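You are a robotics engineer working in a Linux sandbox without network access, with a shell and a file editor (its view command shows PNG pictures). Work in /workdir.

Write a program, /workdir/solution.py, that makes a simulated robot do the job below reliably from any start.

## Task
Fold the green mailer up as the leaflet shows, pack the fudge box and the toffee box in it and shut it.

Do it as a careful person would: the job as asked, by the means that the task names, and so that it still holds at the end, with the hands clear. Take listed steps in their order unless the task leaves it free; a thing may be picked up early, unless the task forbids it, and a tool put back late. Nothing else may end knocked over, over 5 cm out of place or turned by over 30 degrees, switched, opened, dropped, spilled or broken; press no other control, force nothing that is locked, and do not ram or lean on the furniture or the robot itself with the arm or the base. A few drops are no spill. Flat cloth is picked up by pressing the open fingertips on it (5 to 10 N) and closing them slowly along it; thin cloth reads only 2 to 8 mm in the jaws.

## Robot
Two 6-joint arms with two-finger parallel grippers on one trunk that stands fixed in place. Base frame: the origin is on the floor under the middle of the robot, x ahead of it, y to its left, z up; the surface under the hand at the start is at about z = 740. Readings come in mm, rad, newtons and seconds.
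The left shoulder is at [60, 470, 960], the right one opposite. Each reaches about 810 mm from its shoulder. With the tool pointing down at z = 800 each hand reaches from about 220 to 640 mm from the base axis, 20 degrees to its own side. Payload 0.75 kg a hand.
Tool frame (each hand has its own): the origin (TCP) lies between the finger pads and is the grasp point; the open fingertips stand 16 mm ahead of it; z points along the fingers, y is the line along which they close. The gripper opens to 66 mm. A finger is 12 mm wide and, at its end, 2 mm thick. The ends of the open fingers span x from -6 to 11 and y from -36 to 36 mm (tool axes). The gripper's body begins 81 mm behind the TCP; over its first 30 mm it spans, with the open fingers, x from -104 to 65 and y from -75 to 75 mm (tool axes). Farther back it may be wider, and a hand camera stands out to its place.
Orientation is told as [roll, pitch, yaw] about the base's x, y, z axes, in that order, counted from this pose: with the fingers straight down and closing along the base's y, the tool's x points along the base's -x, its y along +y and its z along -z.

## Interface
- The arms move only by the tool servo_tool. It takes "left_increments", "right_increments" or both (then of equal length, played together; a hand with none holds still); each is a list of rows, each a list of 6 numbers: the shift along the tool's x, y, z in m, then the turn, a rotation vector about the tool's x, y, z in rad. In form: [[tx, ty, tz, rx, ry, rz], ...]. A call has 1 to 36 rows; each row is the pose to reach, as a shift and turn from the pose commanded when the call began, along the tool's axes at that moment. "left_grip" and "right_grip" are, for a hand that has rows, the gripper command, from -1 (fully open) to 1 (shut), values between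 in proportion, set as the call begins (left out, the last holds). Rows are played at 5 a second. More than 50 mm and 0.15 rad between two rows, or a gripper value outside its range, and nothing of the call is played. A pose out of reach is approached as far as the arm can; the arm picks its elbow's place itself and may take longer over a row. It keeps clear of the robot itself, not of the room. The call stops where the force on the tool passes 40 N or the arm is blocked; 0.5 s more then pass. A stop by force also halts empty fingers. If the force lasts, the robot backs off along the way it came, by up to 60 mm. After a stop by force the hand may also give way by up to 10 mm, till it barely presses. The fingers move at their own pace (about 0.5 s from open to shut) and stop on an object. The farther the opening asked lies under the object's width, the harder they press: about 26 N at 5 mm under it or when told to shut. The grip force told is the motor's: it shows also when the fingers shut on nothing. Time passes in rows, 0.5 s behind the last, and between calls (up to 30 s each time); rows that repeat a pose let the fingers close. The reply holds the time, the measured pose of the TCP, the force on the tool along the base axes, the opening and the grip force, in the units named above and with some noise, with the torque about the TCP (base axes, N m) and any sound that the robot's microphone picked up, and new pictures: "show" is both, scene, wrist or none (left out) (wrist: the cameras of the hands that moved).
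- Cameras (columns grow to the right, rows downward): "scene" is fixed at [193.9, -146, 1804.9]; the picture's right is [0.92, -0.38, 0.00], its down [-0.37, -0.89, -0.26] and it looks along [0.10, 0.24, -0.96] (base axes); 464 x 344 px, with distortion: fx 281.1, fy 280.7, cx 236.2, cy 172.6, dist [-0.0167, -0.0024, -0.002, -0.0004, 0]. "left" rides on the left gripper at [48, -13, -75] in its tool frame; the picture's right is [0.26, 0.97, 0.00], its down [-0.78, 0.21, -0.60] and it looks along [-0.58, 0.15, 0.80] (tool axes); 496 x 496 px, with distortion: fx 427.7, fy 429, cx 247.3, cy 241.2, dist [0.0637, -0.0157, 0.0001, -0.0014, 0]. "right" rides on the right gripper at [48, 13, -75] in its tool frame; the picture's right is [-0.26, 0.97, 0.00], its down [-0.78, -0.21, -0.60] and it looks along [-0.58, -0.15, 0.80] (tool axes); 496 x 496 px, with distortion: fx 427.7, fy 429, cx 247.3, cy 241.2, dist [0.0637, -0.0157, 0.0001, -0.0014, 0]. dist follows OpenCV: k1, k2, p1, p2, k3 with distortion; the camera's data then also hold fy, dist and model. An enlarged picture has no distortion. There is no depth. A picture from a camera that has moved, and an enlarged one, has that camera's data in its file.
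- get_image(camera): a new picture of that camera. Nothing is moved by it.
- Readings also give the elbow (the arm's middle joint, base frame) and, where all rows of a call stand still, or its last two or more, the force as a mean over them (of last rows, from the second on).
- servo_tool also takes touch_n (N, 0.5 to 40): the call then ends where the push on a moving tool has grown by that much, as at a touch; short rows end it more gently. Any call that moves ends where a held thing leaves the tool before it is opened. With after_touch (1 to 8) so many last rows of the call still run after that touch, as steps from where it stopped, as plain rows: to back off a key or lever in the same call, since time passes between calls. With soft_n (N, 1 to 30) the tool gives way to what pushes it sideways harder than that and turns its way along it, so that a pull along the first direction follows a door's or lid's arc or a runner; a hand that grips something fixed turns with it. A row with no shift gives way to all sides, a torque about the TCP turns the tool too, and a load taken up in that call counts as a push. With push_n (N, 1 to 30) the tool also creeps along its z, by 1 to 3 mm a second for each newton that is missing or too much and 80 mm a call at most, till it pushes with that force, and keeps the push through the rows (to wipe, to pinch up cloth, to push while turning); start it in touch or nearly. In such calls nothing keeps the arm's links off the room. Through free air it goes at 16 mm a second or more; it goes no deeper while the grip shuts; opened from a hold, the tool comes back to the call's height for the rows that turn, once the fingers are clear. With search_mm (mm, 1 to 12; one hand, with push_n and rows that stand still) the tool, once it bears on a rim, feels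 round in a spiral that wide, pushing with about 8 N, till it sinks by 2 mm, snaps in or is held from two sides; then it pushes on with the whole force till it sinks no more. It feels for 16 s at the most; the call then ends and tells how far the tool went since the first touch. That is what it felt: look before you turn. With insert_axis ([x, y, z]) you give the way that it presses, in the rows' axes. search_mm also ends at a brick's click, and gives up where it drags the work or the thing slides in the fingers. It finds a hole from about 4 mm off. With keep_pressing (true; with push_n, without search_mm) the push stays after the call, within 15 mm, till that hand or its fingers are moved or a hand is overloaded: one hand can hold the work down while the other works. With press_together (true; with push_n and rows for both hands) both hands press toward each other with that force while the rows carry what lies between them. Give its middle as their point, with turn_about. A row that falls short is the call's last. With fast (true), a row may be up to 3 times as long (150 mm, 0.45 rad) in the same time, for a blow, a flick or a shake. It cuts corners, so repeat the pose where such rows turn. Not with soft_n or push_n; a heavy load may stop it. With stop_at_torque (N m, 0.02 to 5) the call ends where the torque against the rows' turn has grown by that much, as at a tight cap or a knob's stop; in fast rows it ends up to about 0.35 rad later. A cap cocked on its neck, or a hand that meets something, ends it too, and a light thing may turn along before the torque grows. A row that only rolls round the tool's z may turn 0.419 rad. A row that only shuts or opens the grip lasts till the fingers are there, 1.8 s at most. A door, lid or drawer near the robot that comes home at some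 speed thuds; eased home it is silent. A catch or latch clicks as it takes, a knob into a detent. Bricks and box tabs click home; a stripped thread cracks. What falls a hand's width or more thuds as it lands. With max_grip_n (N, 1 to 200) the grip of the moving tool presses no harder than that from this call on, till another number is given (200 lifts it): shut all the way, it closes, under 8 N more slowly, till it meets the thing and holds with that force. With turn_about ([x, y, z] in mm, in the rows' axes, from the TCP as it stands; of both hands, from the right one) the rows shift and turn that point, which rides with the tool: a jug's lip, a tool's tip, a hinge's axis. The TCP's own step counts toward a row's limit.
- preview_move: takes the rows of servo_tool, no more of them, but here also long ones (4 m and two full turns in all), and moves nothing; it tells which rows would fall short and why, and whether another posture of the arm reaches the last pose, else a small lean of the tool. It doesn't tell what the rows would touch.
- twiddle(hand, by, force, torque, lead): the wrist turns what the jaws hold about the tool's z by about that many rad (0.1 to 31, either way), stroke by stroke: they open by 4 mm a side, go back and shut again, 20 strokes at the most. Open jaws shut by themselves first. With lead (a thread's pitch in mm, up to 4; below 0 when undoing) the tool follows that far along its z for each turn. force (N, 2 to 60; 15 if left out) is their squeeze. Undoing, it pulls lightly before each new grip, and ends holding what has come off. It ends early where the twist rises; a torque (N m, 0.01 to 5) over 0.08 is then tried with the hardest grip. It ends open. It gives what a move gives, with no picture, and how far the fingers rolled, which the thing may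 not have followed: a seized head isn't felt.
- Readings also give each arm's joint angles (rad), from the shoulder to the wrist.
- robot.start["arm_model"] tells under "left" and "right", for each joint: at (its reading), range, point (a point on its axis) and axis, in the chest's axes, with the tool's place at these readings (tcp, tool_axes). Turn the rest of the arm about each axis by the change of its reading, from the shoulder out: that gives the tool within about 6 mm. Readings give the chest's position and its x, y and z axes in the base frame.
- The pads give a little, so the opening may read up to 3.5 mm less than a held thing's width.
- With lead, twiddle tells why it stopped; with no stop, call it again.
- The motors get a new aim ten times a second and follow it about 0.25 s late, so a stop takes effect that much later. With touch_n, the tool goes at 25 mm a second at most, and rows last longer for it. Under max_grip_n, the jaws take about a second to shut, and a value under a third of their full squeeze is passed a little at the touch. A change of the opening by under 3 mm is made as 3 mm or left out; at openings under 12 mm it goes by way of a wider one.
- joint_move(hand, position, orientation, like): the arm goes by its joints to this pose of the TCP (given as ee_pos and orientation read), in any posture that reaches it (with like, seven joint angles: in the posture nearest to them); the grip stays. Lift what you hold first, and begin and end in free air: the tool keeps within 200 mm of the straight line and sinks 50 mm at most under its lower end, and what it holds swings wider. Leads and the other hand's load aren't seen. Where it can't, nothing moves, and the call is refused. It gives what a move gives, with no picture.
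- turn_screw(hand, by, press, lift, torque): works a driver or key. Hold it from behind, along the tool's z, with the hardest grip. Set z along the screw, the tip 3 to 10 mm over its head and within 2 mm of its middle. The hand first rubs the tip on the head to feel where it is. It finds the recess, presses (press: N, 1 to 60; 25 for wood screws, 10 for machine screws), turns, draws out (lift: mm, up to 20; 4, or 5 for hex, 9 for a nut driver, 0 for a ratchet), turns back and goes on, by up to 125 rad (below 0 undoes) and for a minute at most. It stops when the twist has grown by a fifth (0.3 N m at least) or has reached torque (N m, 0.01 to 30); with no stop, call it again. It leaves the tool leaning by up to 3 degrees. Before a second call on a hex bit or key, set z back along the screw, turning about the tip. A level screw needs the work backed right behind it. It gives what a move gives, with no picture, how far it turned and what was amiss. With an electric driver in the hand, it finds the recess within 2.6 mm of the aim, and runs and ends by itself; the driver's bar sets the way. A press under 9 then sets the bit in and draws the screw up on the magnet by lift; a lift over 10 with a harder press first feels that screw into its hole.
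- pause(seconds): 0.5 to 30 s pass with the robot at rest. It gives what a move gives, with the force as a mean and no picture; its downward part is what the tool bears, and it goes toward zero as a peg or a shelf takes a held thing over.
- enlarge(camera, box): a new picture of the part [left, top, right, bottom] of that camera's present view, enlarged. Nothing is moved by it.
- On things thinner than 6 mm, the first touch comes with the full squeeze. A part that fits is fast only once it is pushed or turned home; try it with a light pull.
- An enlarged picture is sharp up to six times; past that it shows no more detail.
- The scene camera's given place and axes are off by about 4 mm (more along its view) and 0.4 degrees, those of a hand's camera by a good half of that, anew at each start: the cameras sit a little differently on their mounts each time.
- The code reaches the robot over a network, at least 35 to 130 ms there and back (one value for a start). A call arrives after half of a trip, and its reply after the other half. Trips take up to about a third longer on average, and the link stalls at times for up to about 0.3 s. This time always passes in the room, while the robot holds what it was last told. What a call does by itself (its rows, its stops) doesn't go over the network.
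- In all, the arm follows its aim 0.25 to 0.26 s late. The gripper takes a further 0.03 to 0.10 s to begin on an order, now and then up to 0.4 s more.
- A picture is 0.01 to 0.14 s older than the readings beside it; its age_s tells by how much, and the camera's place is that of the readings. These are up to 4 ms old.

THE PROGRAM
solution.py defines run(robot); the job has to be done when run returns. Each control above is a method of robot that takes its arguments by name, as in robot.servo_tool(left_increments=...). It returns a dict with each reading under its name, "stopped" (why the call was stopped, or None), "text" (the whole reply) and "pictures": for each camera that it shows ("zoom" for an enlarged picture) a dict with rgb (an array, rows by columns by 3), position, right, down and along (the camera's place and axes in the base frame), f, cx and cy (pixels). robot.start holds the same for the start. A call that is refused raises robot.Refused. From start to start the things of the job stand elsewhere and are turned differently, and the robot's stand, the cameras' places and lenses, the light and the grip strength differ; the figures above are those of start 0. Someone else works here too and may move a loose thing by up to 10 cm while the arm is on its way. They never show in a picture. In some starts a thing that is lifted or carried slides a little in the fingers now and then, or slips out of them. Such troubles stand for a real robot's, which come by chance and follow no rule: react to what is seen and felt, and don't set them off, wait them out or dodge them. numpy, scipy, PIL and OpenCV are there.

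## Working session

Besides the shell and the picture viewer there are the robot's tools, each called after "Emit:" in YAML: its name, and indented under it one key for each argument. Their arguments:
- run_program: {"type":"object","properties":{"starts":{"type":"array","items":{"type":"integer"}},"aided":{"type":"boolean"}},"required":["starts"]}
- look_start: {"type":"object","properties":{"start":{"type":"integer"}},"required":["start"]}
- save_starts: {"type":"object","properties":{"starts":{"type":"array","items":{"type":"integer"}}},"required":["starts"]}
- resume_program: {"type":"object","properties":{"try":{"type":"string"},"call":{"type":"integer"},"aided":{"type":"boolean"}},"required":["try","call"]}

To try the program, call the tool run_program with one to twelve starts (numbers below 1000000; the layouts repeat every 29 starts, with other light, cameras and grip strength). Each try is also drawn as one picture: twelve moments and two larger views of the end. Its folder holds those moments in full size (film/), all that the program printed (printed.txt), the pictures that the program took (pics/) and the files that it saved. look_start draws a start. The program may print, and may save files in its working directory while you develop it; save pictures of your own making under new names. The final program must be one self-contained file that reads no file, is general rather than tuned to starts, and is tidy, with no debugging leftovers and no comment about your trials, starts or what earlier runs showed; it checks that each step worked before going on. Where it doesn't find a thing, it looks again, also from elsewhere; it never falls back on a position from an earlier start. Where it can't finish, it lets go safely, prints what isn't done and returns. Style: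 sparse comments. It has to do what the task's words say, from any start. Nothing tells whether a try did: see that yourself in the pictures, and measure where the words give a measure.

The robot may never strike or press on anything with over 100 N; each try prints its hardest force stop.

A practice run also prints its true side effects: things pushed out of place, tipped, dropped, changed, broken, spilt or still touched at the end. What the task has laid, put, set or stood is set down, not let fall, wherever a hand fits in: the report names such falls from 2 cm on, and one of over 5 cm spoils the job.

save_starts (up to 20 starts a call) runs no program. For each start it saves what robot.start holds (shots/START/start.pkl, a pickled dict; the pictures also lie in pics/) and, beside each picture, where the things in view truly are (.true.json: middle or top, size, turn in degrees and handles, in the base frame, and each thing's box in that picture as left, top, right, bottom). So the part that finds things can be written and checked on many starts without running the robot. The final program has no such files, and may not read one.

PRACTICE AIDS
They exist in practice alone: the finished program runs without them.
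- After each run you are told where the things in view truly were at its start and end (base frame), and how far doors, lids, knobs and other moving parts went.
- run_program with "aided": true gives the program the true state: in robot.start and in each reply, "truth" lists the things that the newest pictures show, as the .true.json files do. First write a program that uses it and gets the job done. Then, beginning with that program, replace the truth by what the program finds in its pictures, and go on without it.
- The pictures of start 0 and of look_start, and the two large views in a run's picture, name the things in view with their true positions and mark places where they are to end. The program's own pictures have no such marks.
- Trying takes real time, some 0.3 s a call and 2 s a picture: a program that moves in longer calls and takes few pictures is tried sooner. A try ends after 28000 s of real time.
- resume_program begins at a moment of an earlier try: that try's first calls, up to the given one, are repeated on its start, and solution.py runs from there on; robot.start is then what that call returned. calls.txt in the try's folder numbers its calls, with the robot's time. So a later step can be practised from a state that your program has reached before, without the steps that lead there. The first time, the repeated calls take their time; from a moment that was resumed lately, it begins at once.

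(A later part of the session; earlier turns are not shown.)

Emit:
run_program:
  starts: [1,2,4,7,8,10,15,18]
  aided: true

```text
start 1: the program ran to its end; ended at 446 s after 335 calls; force stops 3, the hardest at 40 N; side effects: none; picture: runs/071_start1/film.png
truly, at the start (base frame, mm): green mailer middle [368.0, 219.0, 741.0], turned -66.0 degrees; fudge box middle [397.0, 548.0, 751.0], turned 36.0 degrees; green mailer inside top [371.0, 221.0, 743.0], turned -66.0 degrees; toffee box middle [373.0, -232.0, 750.0], turned 169.0 degrees; green mailer right front ear middle [331.0, 56.0, 741.0], turned to -0.0 degrees (shut 90.0, open 0.0); green mailer right outer wall middle [425.0, 89.0, 741.0], turned to 0.0 degrees (shut 90.0, open 0.0); green mailer front wall middle [275.0, 179.0, 741.0], turned to 0.0 degrees (shut 90.0, open 0.0); green mailer right wall top middle [441.0, 54.0, 741.0], turned to 0.0 degrees (shut 90.0, open 0.0); green mailer right inner wall middle [456.0, 20.0, 741.0], turned to 0.0 degrees (shut 90.0, open 0.0); green mailer left back ear middle [404.0, 383.0, 741.0], turned to 0.0 degrees (shut 90.0, open 0.0); green mailer left wall top middle [295.0, 385.0, 741.0], turned to 0.0 degrees (shut 90.0, open 0.0); green mailer left inner wall middle [279.0, 419.0, 741.0], turned to 0.0 degrees (shut 90.0, open 0.0); green mailer left outer wall middle [310.0, 350.0, 741.0], turned to 0.0 degrees (shut 90.0, open 0.0); green mailer left lid wing middle [502.0, 413.0, 741.0], turned to 0.0 degrees (shut 90.0, open 0.0); green mailer right back ear middle [513.0, 136.0, 741.0], turned to 0.0 degrees (shut 90.0, open 0.0); green mailer back wall middle [460.0, 260.0, 741.0], turned to -0.0 degrees (shut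 90.0, open 0.0)
truly, at the end (base frame, mm): green mailer middle [297.0, -8.0, 742.0], turned -87.0 degrees; fudge box middle [397.0, 548.0, 751.0], turned 36.0 degrees; green mailer inside top [301.0, -7.0, 743.0], turned -87.0 degrees; toffee box middle [385.0, -447.0, 750.0], turned 180.0 degrees; green mailer right inner wall middle [305.0, -188.0, 813.0], turned to 3.1 degrees (shut 90.0, open 0.0); green mailer right wall top middle [305.0, -178.0, 777.0], turned to 43.9 degrees (shut 90.0, open 0.0); green mailer left inner wall middle [288.0, 193.0, 784.0], turned to 7.9 degrees (shut 90.0, open 0.0); green mailer right outer wall middle [303.0, -146.0, 758.0], turned to 28.1 degrees (shut 90.0, open 0.0); green mailer left wall top middle [289.0, 171.0, 753.0], turned to 40.7 degrees (shut 90.0, open 0.0); green mailer right back ear middle [403.0, -138.0, 742.0], turned to 0.0 degrees (shut 90.0, open 0.0); green mailer left back ear middle [391.0, 132.0, 742.0], turned to 0.2 degrees (shut 90.0, open 0.0); green mailer left outer wall middle [291.0, 135.0, 746.0], turned to 7.3 degrees (shut 90.0, open 0.0); green mailer right front ear middle [203.0, -147.0, 742.0], turned to 0.0 degrees (shut 90.0, open 0.0); green mailer right lid wing middle [504.0, -122.0, 742.0], turned to 0.0 degrees (shut 90.0, open 0.0); green mailer left lid wing middle [493.0, 124.0, 742.0], turned to 0.1 degrees (shut 90.0, open 0.0); green mailer left front ear middle [191.0, 123.0, 742.0], turned to 0.2 degrees (shut 90.0, open 0.0)
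truly, parts that move: green mailer right front ear turns from 90 (shut) to 0 (open) degrees: -0 at the start, -0 to -0 on the way, 0 at the end; green mailer right outer wall turns from 90 (shut) to 0 (open) degrees: 0 at the start, 0 to 67.2 on the way, 28.1 at the end; green mailer front wall turns from 90 (shut) to 0 (open) degrees: 0 at the start, 0 to 0 on the way, 0 at the end; green mailer right wall top turns from 90 (shut) to 0 (open) degrees: 0 at the start, 0 to 90.5 on the way, 43.9 at the end; green mailer right inner wall turns from 90 (shut) to 0 (open) degrees: 0 at the start, 0 to 8.3 on the way, 3.1 at the end; green mailer left back ear turns from 90 (shut) to 0 (open) degrees: 0 at the start, 0 to 0.2 on the way, 0.2 at the end; green mailer left wall top turns from 90 (shut) to 0 (open) degrees: 0 at the start, 0 to 81.4 on the way, 40.7 at the end; green mailer left inner wall turns from 90 (shut) to 0 (open) degrees: 0 at the start, 0 to 21.7 on the way, 7.9 at the end
gave up at L

start 2: the program ran to its end; ended at 253 s after 205 calls; force stops 0; side effects: xmas box is still touched; picture: runs/071_start2/film.png
truly, at the start (base frame, mm): green mailer middle [235.0, 51.0, 741.0], turned -83.0 degrees; fudge box middle [277.0, 442.0, 751.0], turned 49.0 degrees; green mailer inside top [239.0, 51.0, 743.0], turned -83.0 degrees; toffee box middle [271.0, -287.0, 750.0], turned 92.0 degrees; green mailer right back ear middle [351.0, -71.0, 741.0], turned to 0.0 degrees (shut 90.0, open 0.0); green mailer left lid wing middle [420.0, 198.0, 741.0], turned to 0.0 degrees (shut 90.0, open 0.0); green mailer right lid wing middle [450.0, -46.0, 741.0], turned to 0.0 degrees (shut 90.0, open 0.0); green mailer back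 wall middle [336.0, 63.0, 741.0], turned to -0.0 degrees (shut 90.0, open 0.0); green mailer right outer wall middle [253.0, -91.0, 741.0], turned to 0.0 degrees (shut 90.0, open 0.0); green mailer right wall top middle [257.0, -129.0, 741.0], turned to 0.0 degrees (shut 90.0, open 0.0); green mailer lid middle [434.0, 76.0, 741.0], turned to 0.0 degrees (shut 90.0, open 0.0); green mailer right inner wall middle [262.0, -166.0, 741.0], turned to 0.0 degrees (shut 90.0, open 0.0); green mailer left back ear middle [318.0, 197.0, 741.0], turned to 0.0 degrees (shut 90.0, open 0.0); green mailer tuck flap middle [529.0, 87.0, 741.0], turned to -0.0 degrees (shut 90.0, open 0.0); green mailer right front ear middle [153.0, -95.0, 741.0], turned to -0.0 degrees (shut 90.0, open 0.0); mailer leaflet middle [751.0, 162.0, 873.0], turned -101.0 degrees
truly, at the end (base frame, mm): green mailer middle [292.0, -1.0, 741.0], turned -90.0 degrees; fudge box middle [379.0, 452.0, 751.0], turned 0.0 degrees; green mailer inside top [296.0, -1.0, 743.0], turned -90.0 degrees; toffee box middle [382.0, -444.0, 750.0], turned 1.0 degrees; green mailer right outer wall middle [293.0, -141.0, 756.0], turned to 24.2 degrees (shut 90.0, open 0.0); green mailer left inner wall middle [291.0, 181.0, 809.0], turned to 11.0 degrees (shut 90.0, open 0.0); green mailer front wall middle [191.0, -1.0, 742.0], turned to 0.0 degrees (shut 90.0, open 0.0); green mailer back wall middle [393.0, 0.0, 741.0], turned to -0.0 degrees (shut 90.0, open 0.0); green mailer right wall top middle [293.0, -173.0, 773.0], turned to 44.8 degrees (shut 90.0, open 0.0); green mailer left wall top middle [291.0, 172.0, 773.0], turned to 40.5 degrees (shut 90.0, open 0.0); green mailer right back ear middle [392.0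, -135.0, 742.0], turned to 0.3 degrees (shut 90.0, open 0.0); green mailer right inner wall middle [293.0, -185.0, 809.0], turned to 3.6 degrees (shut 90.0, open 0.0); green mailer left outer wall middle [292.0, 139.0, 756.0], turned to 24.5 degrees (shut 90.0, open 0.0); green mailer left front ear middle [192.0, 134.0, 742.0], turned to 0.0 degrees (shut 90.0, open 0.0); green mailer left back ear middle [391.0, 135.0, 742.0], turned to 0.0 degrees (shut 90.0, open 0.0); green mailer lid middle [493.0, 0.0, 741.0], turned to -0.0 degrees (shut 90.0, open 0.0)
truly, parts that move: green mailer right back ear turns from 90 (shut) to 0 (open) degrees: 0 at the start, 0 to 0.3 on the way, 0.3 at the end; green mailer left lid wing turns from 90 (shut) to 0 (open) degrees: 0 at the start, 0 to 0 on the way, 0 at the end; green mailer right lid wing turns from 90 (shut) to 0 (open) degrees: 0 at the start, 0 to 0 on the way, 0 at the end; green mailer back wall turns from 90 (shut) to 0 (open) degrees: -0 at the start, -0 to -0 on the way, -0 at the end; green mailer right outer wall turns from 90 (shut) to 0 (open) degrees: 0 at the start, 0 to 58.7 on the way, 24.2 at the end; green mailer right wall top turns from 90 (shut) to 0 (open) degrees: 0 at the start, 0 to 92.9 on the way, 44.8 at the end; green mailer lid turns from 90 (shut) to 0 (open) degrees: 0 at the start, 0 to 0 on the way, -0 at the end; green mailer right inner wall turns from 90 (shut) to 0 (open) degrees: 0 at the start, 0 to 15.4 on the way, 3.6 at the end
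done

start 4: the program ran to its end; ended at 416 s after 323 calls; force stops 1, the hardest at 49 N; side effects: none; picture: runs/071_start4/film.png
truly, at the start (base frame, mm): green mailer middle [366.0, 144.0, 741.0], turned -69.0 degrees; fudge box middle [427.0, 391.0, 751.0], turned 7.0 degrees; green mailer inside top [370.0, 146.0, 743.0], turned -69.0 degrees; toffee box middle [373.0, -355.0, 750.0], turned 71.0 degrees; green mailer right front ear middle [322.0, -18.0, 741.0], turned to -0.0 degrees (shut 90.0, open 0.0); green mailer right wall top middle [432.0, -24.0, 741.0], turned to 0.0 degrees (shut 90.0, open 0.0); green mailer right outer wall middle [418.0, 11.0, 741.0], turned to 0.0 degrees (shut 90.0, open 0.0); green mailer right inner wall middle [445.0, -59.0, 741.0], turned to 0.0 degrees (shut 90.0, open 0.0); green mailer left back ear middle [410.0, 306.0, 741.0], turned to 0.0 degrees (shut 90.0, open 0.0); green mailer left wall top middle [300.0, 313.0, 741.0], turned to 0.0 degrees (shut 90.0, open 0.0); green mailer left outer wall middle [314.0, 277.0, 741.0], turned to 0.0 degrees (shut 90.0, open 0.0); green mailer left inner wall middle [287.0, 347.0, 741.0], turned to 0.0 degrees (shut 90.0, open 0.0); green mailer front wall middle [272.0, 108.0, 741.0], turned to 0.0 degrees (shut 90.0, open 0.0); green mailer right back ear middle [508.0, 55.0, 741.0], turned to 0.0 degrees (shut 90.0, open 0.0); green mailer left lid wing middle [509.0, 332.0, 741.0], turned to 0.0 degrees (shut 90.0, open 0.0); green mailer left front ear middle [224.0, 234.0, 741.0], turned to -0.0 degrees (shut 90.0, open 0.0)
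truly, at the end (base frame, mm): green mailer middle [272.0, 30.0, 742.0], turned -100.0 degrees; fudge box middle [391.0, 445.0, 751.0], turned 0.0 degrees; green mailer inside top [276.0, 29.0, 743.0], turned -100.0 degrees; toffee box middle [382.0, -448.0, 750.0], turned 0.0 degrees; green mailer left inner wall middle [309.0, 231.0, 779.0], turned to 40.5 degrees (shut 90.0, open 0.0); green mailer left wall top middle [304.0, 207.0, 752.0], turned to 2.9 degrees (shut 90.0, open 0.0); green mailer left outer wall middle [298.0, 170.0, 747.0], turned to 8.0 degrees (shut 90.0, open 0.0); green mailer right inner wall middle [237.0, -160.0, 803.0], turned to 2.2 degrees (shut 90.0, open 0.0); green mailer left back ear middle [394.0, 144.0, 742.0], turned to 0.1 degrees (shut 90.0, open 0.0); green mailer right back ear middle [345.0, -121.0, 742.0], turned to -0.0 degrees (shut 90.0, open 0.0); green mailer right wall top middle [240.0, -141.0, 771.0], turned to 36.1 degrees (shut 90.0, open 0.0); green mailer right lid wing middle [448.0, -128.0, 742.0], turned to 0.0 degrees (shut 90.0, open 0.0); green mailer right outer wall middle [246.0, -108.0, 755.0], turned to 22.4 degrees (shut 90.0, open 0.0); green mailer left front ear middle [198.0, 180.0, 742.0], turned to 0.8 degrees (shut 90.0, open 0.0); green mailer left lid wing middle [492.0, 114.0, 742.0], turned to 0.1 degrees (shut 90.0, open 0.0); green mailer back wall middle [371.0, 11.0, 742.0], turned to -0.4 degrees (shut 90.0, open 0.0)
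truly, parts that move: green mailer right front ear turns from 90 (shut) to 0 (open) degrees: -0 at the start, -0 to 0.1 on the way, 0.1 at the end; green mailer right wall top turns from 90 (shut) to 0 (open) degrees: 0 at the start, 0 to 91.7 on the way, 36.1 at the end; green mailer right outer wall turns from 90 (shut) to 0 (open) degrees: 0 at the start, 0 to 61.7 on the way, 22.4 at the end; green mailer right inner wall turns from 90 (shut) to 0 (open) degrees: 0 at the start, 0 to 15.3 on the way, 2.2 at the end; green mailer left back ear turns from 90 (shut) to 0 (open) degrees: 0 at the start, 0 to 0.1 on the way, 0.1 at the end; green mailer left wall top turns from 90 (shut) to 0 (open) degrees: 0 at the start, 0 to 15.3 on the way, 2.9 at the end; green mailer left outer wall turns from 90 (shut) to 0 (open) degrees: 0 at the start, 0 to 33.7 on the way, 8 at the end; green mailer left inner wall turns from 90 (shut) to 0 (open) degrees: 0 at the start, 0 to 95.9 on the way, 40.5 at the end
gave up at L

start 7: the program ran to its end; ended at 288 s after 229 calls; force stops 0; side effects: xmas box is still touched; picture: runs/071_start7/film.png
truly, at the start (base frame, mm): green mailer middle [291.0, -87.0, 741.0], turned -57.0 degrees; fudge box middle [352.0, 307.0, 751.0], turned 127.0 degrees; green mailer inside top [294.0, -85.0, 743.0], turned -57.0 degrees; toffee box middle [355.0, -395.0, 750.0], turned -116.0 degrees; green mailer right inner wall middle [409.0, -271.0, 741.0], turned to 0.0 degrees (shut 90.0, open 0.0); green mailer right wall top middle [389.0, -240.0, 741.0], turned to 0.0 degrees (shut 90.0, open 0.0); green mailer right outer wall middle [368.0, -208.0, 741.0], turned to 0.0 degrees (shut 90.0, open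 0.0); green mailer left back ear middle [302.0, 80.0, 741.0], turned to 0.0 degrees (shut 90.0, open 0.0); green mailer right front ear middle [280.0, -255.0, 741.0], turned to -0.0 degrees (shut 90.0, open 0.0); green mailer left outer wall middle [214.0, 33.0, 741.0], turned to 0.0 degrees (shut 90.0, open 0.0); green mailer left wall top middle [193.0, 65.0, 741.0], turned to 0.0 degrees (shut 90.0, open 0.0); green mailer back wall middle [376.0, -33.0, 741.0], turned to -0.0 degrees (shut 90.0, open 0.0); green mailer right back ear middle [448.0, -147.0, 741.0], turned to 0.0 degrees (shut 90.0, open 0.0); green mailer left inner wall middle [173.0, 96.0, 741.0], turned to 0.0 degrees (shut 90.0, open 0.0); green mailer left lid wing middle [394.0, 125.0, 741.0], turned to 0.0 degrees (shut 90.0, open 0.0); green mailer lid middle [460.0, 21.0, 741.0], turned to 0.0 degrees (shut 90.0, open 0.0)
truly, at the end (base frame, mm): green mailer middle [295.0, 1.0, 741.0], turned -89.0 degrees; fudge box middle [380.0, 448.0, 751.0], turned -180.0 degrees; green mailer inside top [299.0, 1.0, 743.0], turned -89.0 degrees; toffee box middle [386.0, -449.0, 750.0], turned -180.0 degrees; green mailer right outer wall middle [297.0, -139.0, 756.0], turned to 24.0 degrees (shut 90.0, open 0.0); green mailer left inner wall middle [291.0, 182.0, 812.0], turned to 24.8 degrees (shut 90.0, open 0.0); green mailer front wall middle [194.0, -1.0, 742.0], turned to 0.0 degrees (shut 90.0, open 0.0); green mailer back wall middle [396.0, 2.0, 742.0], turned to 0.0 degrees (shut 90.0, open 0.0); green mailer right wall top middle [298.0, -172.0, 773.0], turned to 43.3 degrees (shut 90.0, open 0.0); green mailer left wall top middle [291.0, 172.0, 776.0], turned to 25.1 degrees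 (shut 90.0, open 0.0); green mailer right back ear middle [397.0, -133.0, 742.0], turned to 0.2 degrees (shut 90.0, open 0.0); green mailer right inner wall middle [298.0, -181.0, 809.0], turned to 9.1 degrees (shut 90.0, open 0.0); green mailer left outer wall middle [292.0, 140.0, 757.0], turned to 27.1 degrees (shut 90.0, open 0.0); green mailer left front ear middle [192.0, 134.0, 742.0], turned to 0.1 degrees (shut 90.0, open 0.0); green mailer lid middle [495.0, 4.0, 742.0], turned to -0.0 degrees (shut 90.0, open 0.0); green mailer left back ear middle [392.0, 137.0, 742.0], turned to 0.1 degrees (shut 90.0, open 0.0)
truly, parts that move: green mailer right inner wall turns from 90 (shut) to 0 (open) degrees: 0 at the start, 0 to 23.7 on the way, 9.1 at the end; green mailer right wall top turns from 90 (shut) to 0 (open) degrees: 0 at the start, 0 to 89.2 on the way, 43.3 at the end; green mailer right outer wall turns from 90 (shut) to 0 (open) degrees: 0 at the start, 0 to 57.7 on the way, 24 at the end; green mailer left back ear turns from 90 (shut) to 0 (open) degrees: 0 at the start, 0 to 0.1 on the way, 0.1 at the end; green mailer right front ear turns from 90 (shut) to 0 (open) degrees: -0 at the start, -0 to 0.2 on the way, 0.2 at the end; green mailer left outer wall turns from 90 (shut) to 0 (open) degrees: 0 at the start, 0 to 62.6 on the way, 27.1 at the end; green mailer left wall top turns from 90 (shut) to 0 (open) degrees: 0 at the start, 0 to 54.8 on the way, 25.1 at the end; green mailer back wall turns from 90 (shut) to 0 (open) degrees: -0 at the start, -0 to -0 on the way, 0 at the end
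done

start 8: the program ran to its end; ended at 407 s after 287 calls; force stops 0; side effects: none; picture: runs/071_start8/film.png
truly, at the start (base frame, mm): green mailer middle [367.0, 125.0, 741.0], turned -62.0 degrees; fudge box middle [431.0, 474.0, 751.0], turned 80.0 degrees; green mailer inside top [371.0, 127.0, 743.0], turned -62.0 degrees; toffee box middle [434.0, -263.0, 750.0], turned -15.0 degrees; green mailer left back ear middle [392.0, 291.0, 741.0], turned to 0.0 degrees (shut 90.0, open 0.0); green mailer left wall top middle [282.0, 285.0, 741.0], turned to 0.0 degrees (shut 90.0, open 0.0); green mailer left outer wall middle [300.0, 252.0, 741.0], turned to 0.0 degrees (shut 90.0, open 0.0); green mailer left inner wall middle [265.0, 318.0, 741.0], turned to 0.0 degrees (shut 90.0, open 0.0); green mailer left lid wing middle [488.0, 328.0, 741.0], turned to 0.0 degrees (shut 90.0, open 0.0); green mailer back wall middle [457.0, 173.0, 741.0], turned to -0.0 degrees (shut 90.0, open 0.0); green mailer lid middle [544.0, 219.0, 741.0], turned to 0.0 degrees (shut 90.0, open 0.0); green mailer left front ear middle [216.0, 198.0, 741.0], turned to -0.0 degrees (shut 90.0, open 0.0); green mailer right front ear middle [342.0, -41.0, 741.0], turned to -0.0 degrees (shut 90.0, open 0.0); green mailer tuck flap middle [629.0, 264.0, 741.0], turned to -0.0 degrees (shut 90.0, open 0.0); green mailer front wall middle [278.0, 78.0, 741.0], turned to 0.0 degrees (shut 90.0, open 0.0); green mailer right outer wall middle [434.0, -1.0, 741.0], turned to 0.0 degrees (shut 90.0, open 0.0)
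truly, at the end (base frame, mm): green mailer middle [306.0, -3.0, 742.0], turned -87.0 degrees; fudge box middle [431.0, 474.0, 751.0], turned 80.0 degrees; green mailer inside top [310.0, -3.0, 743.0], turned -87.0 degrees; toffee box middle [391.0, -445.0, 750.0], turned 0.0 degrees; green mailer right inner wall middle [316.0, -183.0, 812.0], turned to 5.8 degrees (shut 90.0, open 0.0); green mailer right wall top middle [316.0, -174.0, 776.0], turned to 44.4 degrees (shut 90.0, open 0.0); green mailer left inner wall middle [293.0, 213.0, 751.0], turned to 12.7 degrees (shut 90.0, open 0.0); green mailer right outer wall middle [314.0, -142.0, 757.0], turned to 26.7 degrees (shut 90.0, open 0.0); green mailer left wall top middle [296.0, 177.0, 742.0], turned to 2.5 degrees (shut 90.0, open 0.0); green mailer left back ear middle [398.0, 137.0, 742.0], turned to 0.0 degrees (shut 90.0, open 0.0); green mailer right back ear middle [413.0, -132.0, 742.0], turned to 0.0 degrees (shut 90.0, open 0.0); green mailer left outer wall middle [298.0, 140.0, 742.0], turned to 0.0 degrees (shut 90.0, open 0.0); green mailer left lid wing middle [500.0, 131.0, 742.0], turned to 0.0 degrees (shut 90.0, open 0.0); green mailer right front ear middle [214.0, -144.0, 742.0], turned to 0.0 degrees (shut 90.0, open 0.0); green mailer right lid wing middle [514.0, -114.0, 742.0], turned to 0.0 degrees (shut 90.0, open 0.0); green mailer left front ear middle [199.0, 126.0, 742.0], turned to 0.0 degrees (shut 90.0, open 0.0)
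truly, parts that move: green mailer left back ear turns from 90 (shut) to 0 (open) degrees: 0 at the start, 0 to 0 on the way, 0 at the end; green mailer left wall top turns from 90 (shut) to 0 (open) degrees: 0 at the start, -0.7 to 17.3 on the way, 2.5 at the end; green mailer left outer wall turns from 90 (shut) to 0 (open) degrees: 0 at the start, 0 to 4.9 on the way, 0 at the end; green mailer left inner wall turns from 90 (shut) to 0 (open) degrees: 0 at the start, 0 to 44.7 on the way, 12.7 at the end; green mailer left lid wing turns from 90 (shut) to 0 (open) degrees: 0 at the start, 0 to 0 on the way, 0 at the end; green mailer back wall turns from 90 (shut) to 0 (open) degrees: -0 at the start, -0 to -0 on the way, -0 at the end; green mailer lid turns from 90 (shut) to 0 (open) degrees: 0 at the start, 0 to 0 on the way, -0 at the end; green mailer left front ear turns from 90 (shut) to 0 (open) degrees: -0 at the start, -0 to -0 on the way, 0 at the end
gave up at L

start 10: the program ran to its end; ended at 403 s after 293 calls; force stops 0; side effects: none; picture: runs/071_start10/film.png
truly, at the start (base frame, mm): green mailer middle [295.0, -59.0, 741.0], turned -71.0 degrees; fudge box middle [364.0, 382.0, 751.0], turned -110.0 degrees; green mailer inside top [298.0, -57.0, 743.0], turned -71.0 degrees; toffee box middle [330.0, -391.0, 750.0], turned 97.0 degrees; green mailer left back ear middle [345.0, 101.0, 741.0], turned to 0.0 degrees (shut 90.0, open 0.0); green mailer left outer wall middle [248.0, 77.0, 741.0], turned to 0.0 degrees (shut 90.0, open 0.0); green mailer left lid wing middle [445.0, 123.0, 741.0], turned to 0.0 degrees (shut 90.0, open 0.0); green mailer left wall top middle [236.0, 112.0, 741.0], turned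 to 0.0 degrees (shut 90.0, open 0.0); green mailer back wall middle [390.0, -26.0, 741.0], turned to -0.0 degrees (shut 90.0, open 0.0); green mailer left inner wall middle [223.0, 148.0, 741.0], turned to 0.0 degrees (shut 90.0, open 0.0); green mailer lid middle [484.0, 7.0, 741.0], turned to 0.0 degrees (shut 90.0, open 0.0); green mailer right wall top middle [354.0, -230.0, 741.0], turned to 0.0 degrees (shut 90.0, open 0.0); green mailer right outer wall middle [341.0, -194.0, 741.0], turned to 0.0 degrees (shut 90.0, open 0.0); green mailer left front ear middle [156.0, 36.0, 741.0], turned to -0.0 degrees (shut 90.0, open 0.0); green mailer right inner wall middle [366.0, -265.0, 741.0], turned to 0.0 degrees (shut 90.0, open 0.0); green mailer right back ear middle [433.0, -154.0, 741.0], turned to 0.0 degrees (shut 90.0, open 0.0)
truly, at the end (base frame, mm): green mailer middle [296.0, 0.0, 741.0], turned -87.0 degrees; green mailer inside top [300.0, 0.0, 743.0], turned -87.0 degrees; toffee box middle [384.0, -445.0, 750.0], turned 0.0 degrees; green mailer right inner wall middle [307.0, -181.0, 811.0], turned to 5.7 degrees (shut 90.0, open 0.0); green mailer right wall top middle [306.0, -172.0, 774.0], turned to 45.2 degrees (shut 90.0, open 0.0); green mailer right outer wall middle [304.0, -140.0, 756.0], turned to 25.4 degrees (shut 90.0, open 0.0); green mailer left inner wall middle [282.0, 216.0, 750.0], turned to 16.5 degrees (shut 90.0, open 0.0); green mailer right back ear middle [403.0, -129.0, 742.0], turned to 0.0 degrees (shut 90.0, open 0.0); green mailer left wall top middle [285.0, 180.0, 742.0], turned to -1.5 degrees (shut 90.0, open 0.0); green mailer left back ear middle [387.0, 140.0, 742.0], turned to 0.3 degrees (shut 90.0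, open 0.0); green mailer left outer wall middle [287.0, 142.0, 742.0], turned to 0.1 degrees (shut 90.0, open 0.0); green mailer right front ear middle [204.0, -141.0, 742.0], turned to 0.0 degrees (shut 90.0, open 0.0); green mailer right lid wing middle [504.0, -111.0, 742.0], turned to 0.0 degrees (shut 90.0, open 0.0); green mailer left lid wing middle [489.0, 135.0, 742.0], turned to 0.3 degrees (shut 90.0, open 0.0); green mailer left front ear middle [188.0, 128.0, 742.0], turned to 0.3 degrees (shut 90.0, open 0.0); green mailer back wall middle [397.0, 6.0, 741.0], turned to -0.0 degrees (shut 90.0, open 0.0)
truly, parts that move: green mailer left back ear turns from 90 (shut) to 0 (open) degrees: 0 at the start, 0 to 0.3 on the way, 0.3 at the end; green mailer left outer wall turns from 90 (shut) to 0 (open) degrees: 0 at the start, 0 to 4.5 on the way, 0.1 at the end; green mailer left lid wing turns from 90 (shut) to 0 (open) degrees: 0 at the start, 0 to 0.3 on the way, 0.3 at the end; green mailer left wall top turns from 90 (shut) to 0 (open) degrees: 0 at the start, -3.4 to 14 on the way, -1.5 at the end; green mailer back wall turns from 90 (shut) to 0 (open) degrees: -0 at the start, -0 to -0 on the way, -0 at the end; green mailer left inner wall turns from 90 (shut) to 0 (open) degrees: 0 at the start, 0 to 51.6 on the way, 16.5 at the end; green mailer lid turns from 90 (shut) to 0 (open) degrees: 0 at the start, 0 to 0 on the way, 0 at the end; green mailer right wall top turns from 90 (shut) to 0 (open) degrees: 0 at the start, 0 to 92.7 on the way, 45.2 at the end
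gave up at L

start 15: the program ran to its end; ended at 387 s after 284 calls; force stops 0; side effects: none; picture: runs/071_start15/film.png
truly, at the start (base frame, mm): green mailer middle [296.0, -104.0, 741.0], turned -68.0 degrees; fudge box middle [388.0, 326.0, 751.0], turned -117.0 degrees; green mailer inside top [300.0, -102.0, 743.0], turned -68.0 degrees; toffee box middle [436.0, -494.0, 750.0], turned 154.0 degrees; green mailer left outer wall middle [244.0, 29.0, 741.0], turned to 0.0 degrees (shut 90.0, open 0.0); green mailer left back ear middle [340.0, 58.0, 741.0], turned to 0.0 degrees (shut 90.0, open 0.0); green mailer left wall top middle [230.0, 64.0, 741.0], turned to 0.0 degrees (shut 90.0, open 0.0); green mailer right inner wall middle [376.0, -307.0, 741.0], turned to 0.0 degrees (shut 90.0, open 0.0); green mailer left inner wall middle [216.0, 99.0, 741.0], turned to 0.0 degrees (shut 90.0, open 0.0); green mailer right wall top middle [363.0, -272.0, 741.0], turned to 0.0 degrees (shut 90.0, open 0.0); green mailer right outer wall middle [349.0, -237.0, 741.0], turned to 0.0 degrees (shut 90.0, open 0.0); green mailer back wall middle [391.0, -67.0, 741.0], turned to -0.0 degrees (shut 90.0, open 0.0); green mailer left front ear middle [154.0, -15.0, 741.0], turned to -0.0 degrees (shut 90.0, open 0.0); green mailer left lid wing middle [439.0, 85.0, 741.0], turned to 0.0 degrees (shut 90.0, open 0.0); green mailer right back ear middle [439.0, -193.0, 741.0], turned to 0.0 degrees (shut 90.0, open 0.0); green mailer right front ear middle [253.0, -266.0, 741.0], turned to -0.0 degrees (shut 90.0, open 0.0)
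truly, at the end (base frame, mm): green mailer middle [300.0, -3.0, 742.0], turned -85.0 degrees; fudge box middle [395.0, 445.0, 751.0], turned -180.0 degrees; green mailer inside top [304.0, -2.0, 743.0], turned -85.0 degrees; toffee box middle [436.0, -494.0, 750.0], turned 154.0 degrees; green mailer right inner wall middle [314.0, -185.0, 809.0], turned to 4.3 degrees (shut 90.0, open 0.0); green mailer right wall top middle [313.0, -175.0, 773.0], turned to 46.4 degrees (shut 90.0, open 0.0); green mailer left inner wall middle [283.0, 214.0, 750.0], turned to 16.0 degrees (shut 90.0, open 0.0); green mailer right outer wall middle [311.0, -142.0, 756.0], turned to 24.1 degrees (shut 90.0, open 0.0); green mailer left wall top middle [286.0, 178.0, 742.0], turned to -1.5 degrees (shut 90.0, open 0.0); green mailer left back ear middle [389.0, 140.0, 742.0], turned to 0.1 degrees (shut 90.0, open 0.0); green mailer right back ear middle [410.0, -129.0, 742.0], turned to 0.0 degrees (shut 90.0, open 0.0); green mailer left outer wall middle [289.0, 140.0, 742.0], turned to 0.1 degrees (shut 90.0, open 0.0); green mailer left lid wing middle [491.0, 136.0, 742.0], turned to 0.1 degrees (shut 90.0, open 0.0); green mailer right front ear middle [211.0, -145.0, 742.0], turned to 0.0 degrees (shut 90.0, open 0.0); green mailer right lid wing middle [510.0, -109.0, 742.0], turned to 0.0 degrees (shut 90.0, open 0.0); green mailer left front ear middle [190.0, 124.0, 742.0], turned to 0.1 degrees (shut 90.0, open 0.0)
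truly, parts that move: green mailer left outer wall turns from 90 (shut) to 0 (open) degrees: 0 at the start, 0 to 5.2 on the way, 0.1 at the end; green mailer left back ear turns from 90 (shut) to 0 (open) degrees: 0 at the start, 0 to 0.1 on the way, 0.1 at the end; green mailer left wall top turns from 90 (shut) to 0 (open) degrees: 0 at the start, -2.3 to 14.6 on the way, -1.5 at the end; green mailer right inner wall turns from 90 (shut) to 0 (open) degrees: 0 at the start, 0 to 16.5 on the way, 4.3 at the end; green mailer left inner wall turns from 90 (shut) to 0 (open) degrees: 0 at the start, 0 to 50.7 on the way, 16 at the end; green mailer right wall top turns from 90 (shut) to 0 (open) degrees: 0 at the start, 0 to 95.5 on the way, 46.4 at the end; green mailer right outer wall turns from 90 (shut) to 0 (open) degrees: 0 at the start, 0 to 58.5 on the way, 24.1 at the end; green mailer back wall turns from 90 (shut) to 0 (open) degrees: -0 at the start, -0 to -0 on the way, -0 at the end
gave up at L

start 18: the program ran to its end; ended at 343 s after 253 calls; force stops 1, the hardest at 40 N; side effects: none; picture: runs/071_start18/film.png
truly, at the start (base frame, mm): green mailer middle [344.0, -173.0, 741.0], turned -119.0 degrees; fudge box middle [378.0, 340.0, 751.0], turned -25.0 degrees; green mailer inside top [347.0, -175.0, 743.0], turned -119.0 degrees; toffee box middle [402.0, -476.0, 750.0], turned 59.0 degrees; green mailer right back ear middle [365.0, -340.0, 741.0], turned to 0.0 degrees (shut 90.0, open 0.0); green mailer right wall top middle [255.0, -331.0, 741.0], turned to 0.0 degrees (shut 90.0, open 0.0); green mailer right lid wing middle [459.0, -379.0, 741.0], turned to 0.0 degrees (shut 90.0, open 0.0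); green mailer right outer wall middle [274.0, -298.0, 741.0], turned to 0.0 degrees (shut 90.0, open 0.0); green mailer right inner wall middle [237.0, -363.0, 741.0], turned to 0.0 degrees (shut 90.0, open 0.0); green mailer back wall middle [432.0, -223.0, 741.0], turned to -0.0 degrees (shut 90.0, open 0.0); green mailer left front ear middle [323.0, -7.0, 741.0], turned to -0.0 degrees (shut 90.0, open 0.0); green mailer lid middle [519.0, -271.0, 741.0], turned to 0.0 degrees (shut 90.0, open 0.0); green mailer right front ear middle [191.0, -242.0, 741.0], turned to -0.0 degrees (shut 90.0, open 0.0); green mailer front wall middle [256.0, -124.0, 741.0], turned to 0.0 degrees (shut 90.0, open 0.0); green mailer left outer wall middle [414.0, -48.0, 741.0], turned to 0.0 degrees (shut 90.0, open 0.0); green mailer left wall top middle [432.0, -15.0, 741.0], turned to 0.0 degrees (shut 90.0, open 0.0)
truly, at the end (base frame, mm): green mailer middle [301.0, -4.0, 742.0], turned -92.0 degrees; fudge box middle [377.0, 451.0, 751.0], turned 2.0 degrees; green mailer inside top [305.0, -4.0, 743.0], turned -92.0 degrees; toffee box middle [402.0, -476.0, 750.0], turned 59.0 degrees; green mailer right inner wall middle [293.0, -192.0, 791.0], turned to 7.1 degrees (shut 90.0, open 0.0); green mailer right wall top middle [293.0, -182.0, 755.0], turned to 59.2 degrees (shut 90.0, open 0.0); green mailer left inner wall middle [310.0, 214.0, 742.0], turned to -0.0 degrees (shut 90.0, open 0.0); green mailer right back ear middle [394.0, -143.0, 742.0], turned to 0.0 degrees (shut 90.0, open 0.0); green mailer left wall top middle [308.0, 176.0, 742.0], turned to 0.3 degrees (shut 90.0, open 0.0); green mailer right outer wall middle [295.0, -147.0, 747.0], turned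 to 8.8 degrees (shut 90.0, open 0.0); green mailer left outer wall middle [307.0, 139.0, 742.0], turned to 0.0 degrees (shut 90.0, open 0.0); green mailer left back ear middle [406.0, 126.0, 742.0], turned to 0.0 degrees (shut 90.0, open 0.0); green mailer right lid wing middle [497.0, -136.0, 742.0], turned to 0.0 degrees (shut 90.0, open 0.0); green mailer left front ear middle [207.0, 135.0, 742.0], turned to 0.0 degrees (shut 90.0, open 0.0); green mailer right front ear middle [195.0, -135.0, 742.0], turned to 0.0 degrees (shut 90.0, open 0.0); green mailer left lid wing middle [507.0, 110.0, 742.0], turned to 0.0 degrees (shut 90.0, open 0.0)
truly, parts that move: green mailer right back ear turns from 90 (shut) to 0 (open) degrees: 0 at the start, 0 to 0 on the way, 0 at the end; green mailer right wall top turns from 90 (shut) to 0 (open) degrees: 0 at the start, 0 to 113.9 on the way, 59.2 at the end; green mailer right lid wing turns from 90 (shut) to 0 (open) degrees: 0 at the start, 0 to 0 on the way, 0 at the end; green mailer right outer wall turns from 90 (shut) to 0 (open) degrees: 0 at the start, 0 to 34.3 on the way, 8.8 at the end; green mailer right inner wall turns from 90 (shut) to 0 (open) degrees: 0 at the start, 0 to 19.3 on the way, 7.1 at the end; green mailer back wall turns from 90 (shut) to 0 (open) degrees: -0 at the start, -0 to -0 on the way, -0 at the end; green mailer left front ear turns from 90 (shut) to 0 (open) degrees: -0 at the start, -0 to -0 on the way, 0 at the end; green mailer lid turns from 90 (shut) to 0 (open) degrees: 0 at the start, 0 to 0 on the way, -0 at the end
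gave up at R
```

```bash
cd /workdir; ls; ls src exp; wc -l src/*; cat lg3.sh; cat mk3.sh; ls -d */ | tail -20
```

```text
dev
dry.sh
dry2.sh
exp
lg.sh
lg2.sh
lg3.sh
mk.sh
mk2.sh
mk3.sh
old
pics
runs
shots
solution.py
src
start0
vis
exp:
aid0.py
aid1.py
aid2.py
cal0.py
chk.py
dbg.py
dry.py
f.py
flat0.py
g.py
h.py
k.py
kit.py
opt.py
plot.py
smoke.py
stub.py
sub.py
x1.py
x10.py
x11.py
x12.py
x13.py
x14.py
x15.py
x16.py
x17.py
x18.py
x19.py
x2.py
x20.py
x21.py
x22.py
x23.py
x3.py
x4.py
x5.py
x6.py
x7.py
x8.py
x9.py
y1.py
y2.py

src:
a_geom.py
b_arm.py
c_model.py
d_see.py
e_hands.py
f_fold.py
g_pack.py
h_run.py
   73 src/a_geom.py
  185 src/b_arm.py
   53 src/c_model.py
  343 src/d_see.py
  239 src/e_hands.py
  382 src/f_fold.py
  197 src/g_pack.py
   57 src/h_run.py
 1529 total
#!/bin/bash
# lg3.sh RUN [start] [from MARK index] [width]
for d in /workdir/runs/$1_start${2:-*}; do echo "== $d"; awk -v m="MARK ${3:-0} " 'index($0,m){p=1} p' $d/log.txt | cut -c1-${4:-170}; done
#!/bin/bash
# mk3.sh "python tail" [run call]   (dev build with logging); mk3.sh final = the real program
cd /workdir
if [ "$1" = final ]; then cat src/[a-h]_*.py > solution.py; python3 -c "exec(open('solution.py').read())"; exit; fi
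cat src/[a-h]_*.py exp/aid0.py exp/aid2.py > solution.py; echo -e "$1" >> solution.py
if [ -n "$2" ]; then python3 - $2 $3 >> solution.py <<'P'
import sys,pickle,glob
f=open(glob.glob(f'runs/{sys.argv[1]}*/states.pkl')[0],'rb'); n=int(sys.argv[2]); best=None
try:
    while 1:
        s=pickle.load(f)
        if s['n']==n: best=s
except EOFError: pass
assert best
print('STATE=',repr(pickle.dumps(best)))
P
fi
python3 -c "exec(open('solution.py').read())"
dev/
exp/
old/
pics/
runs/
shots/
src/
start0/
vis/
```

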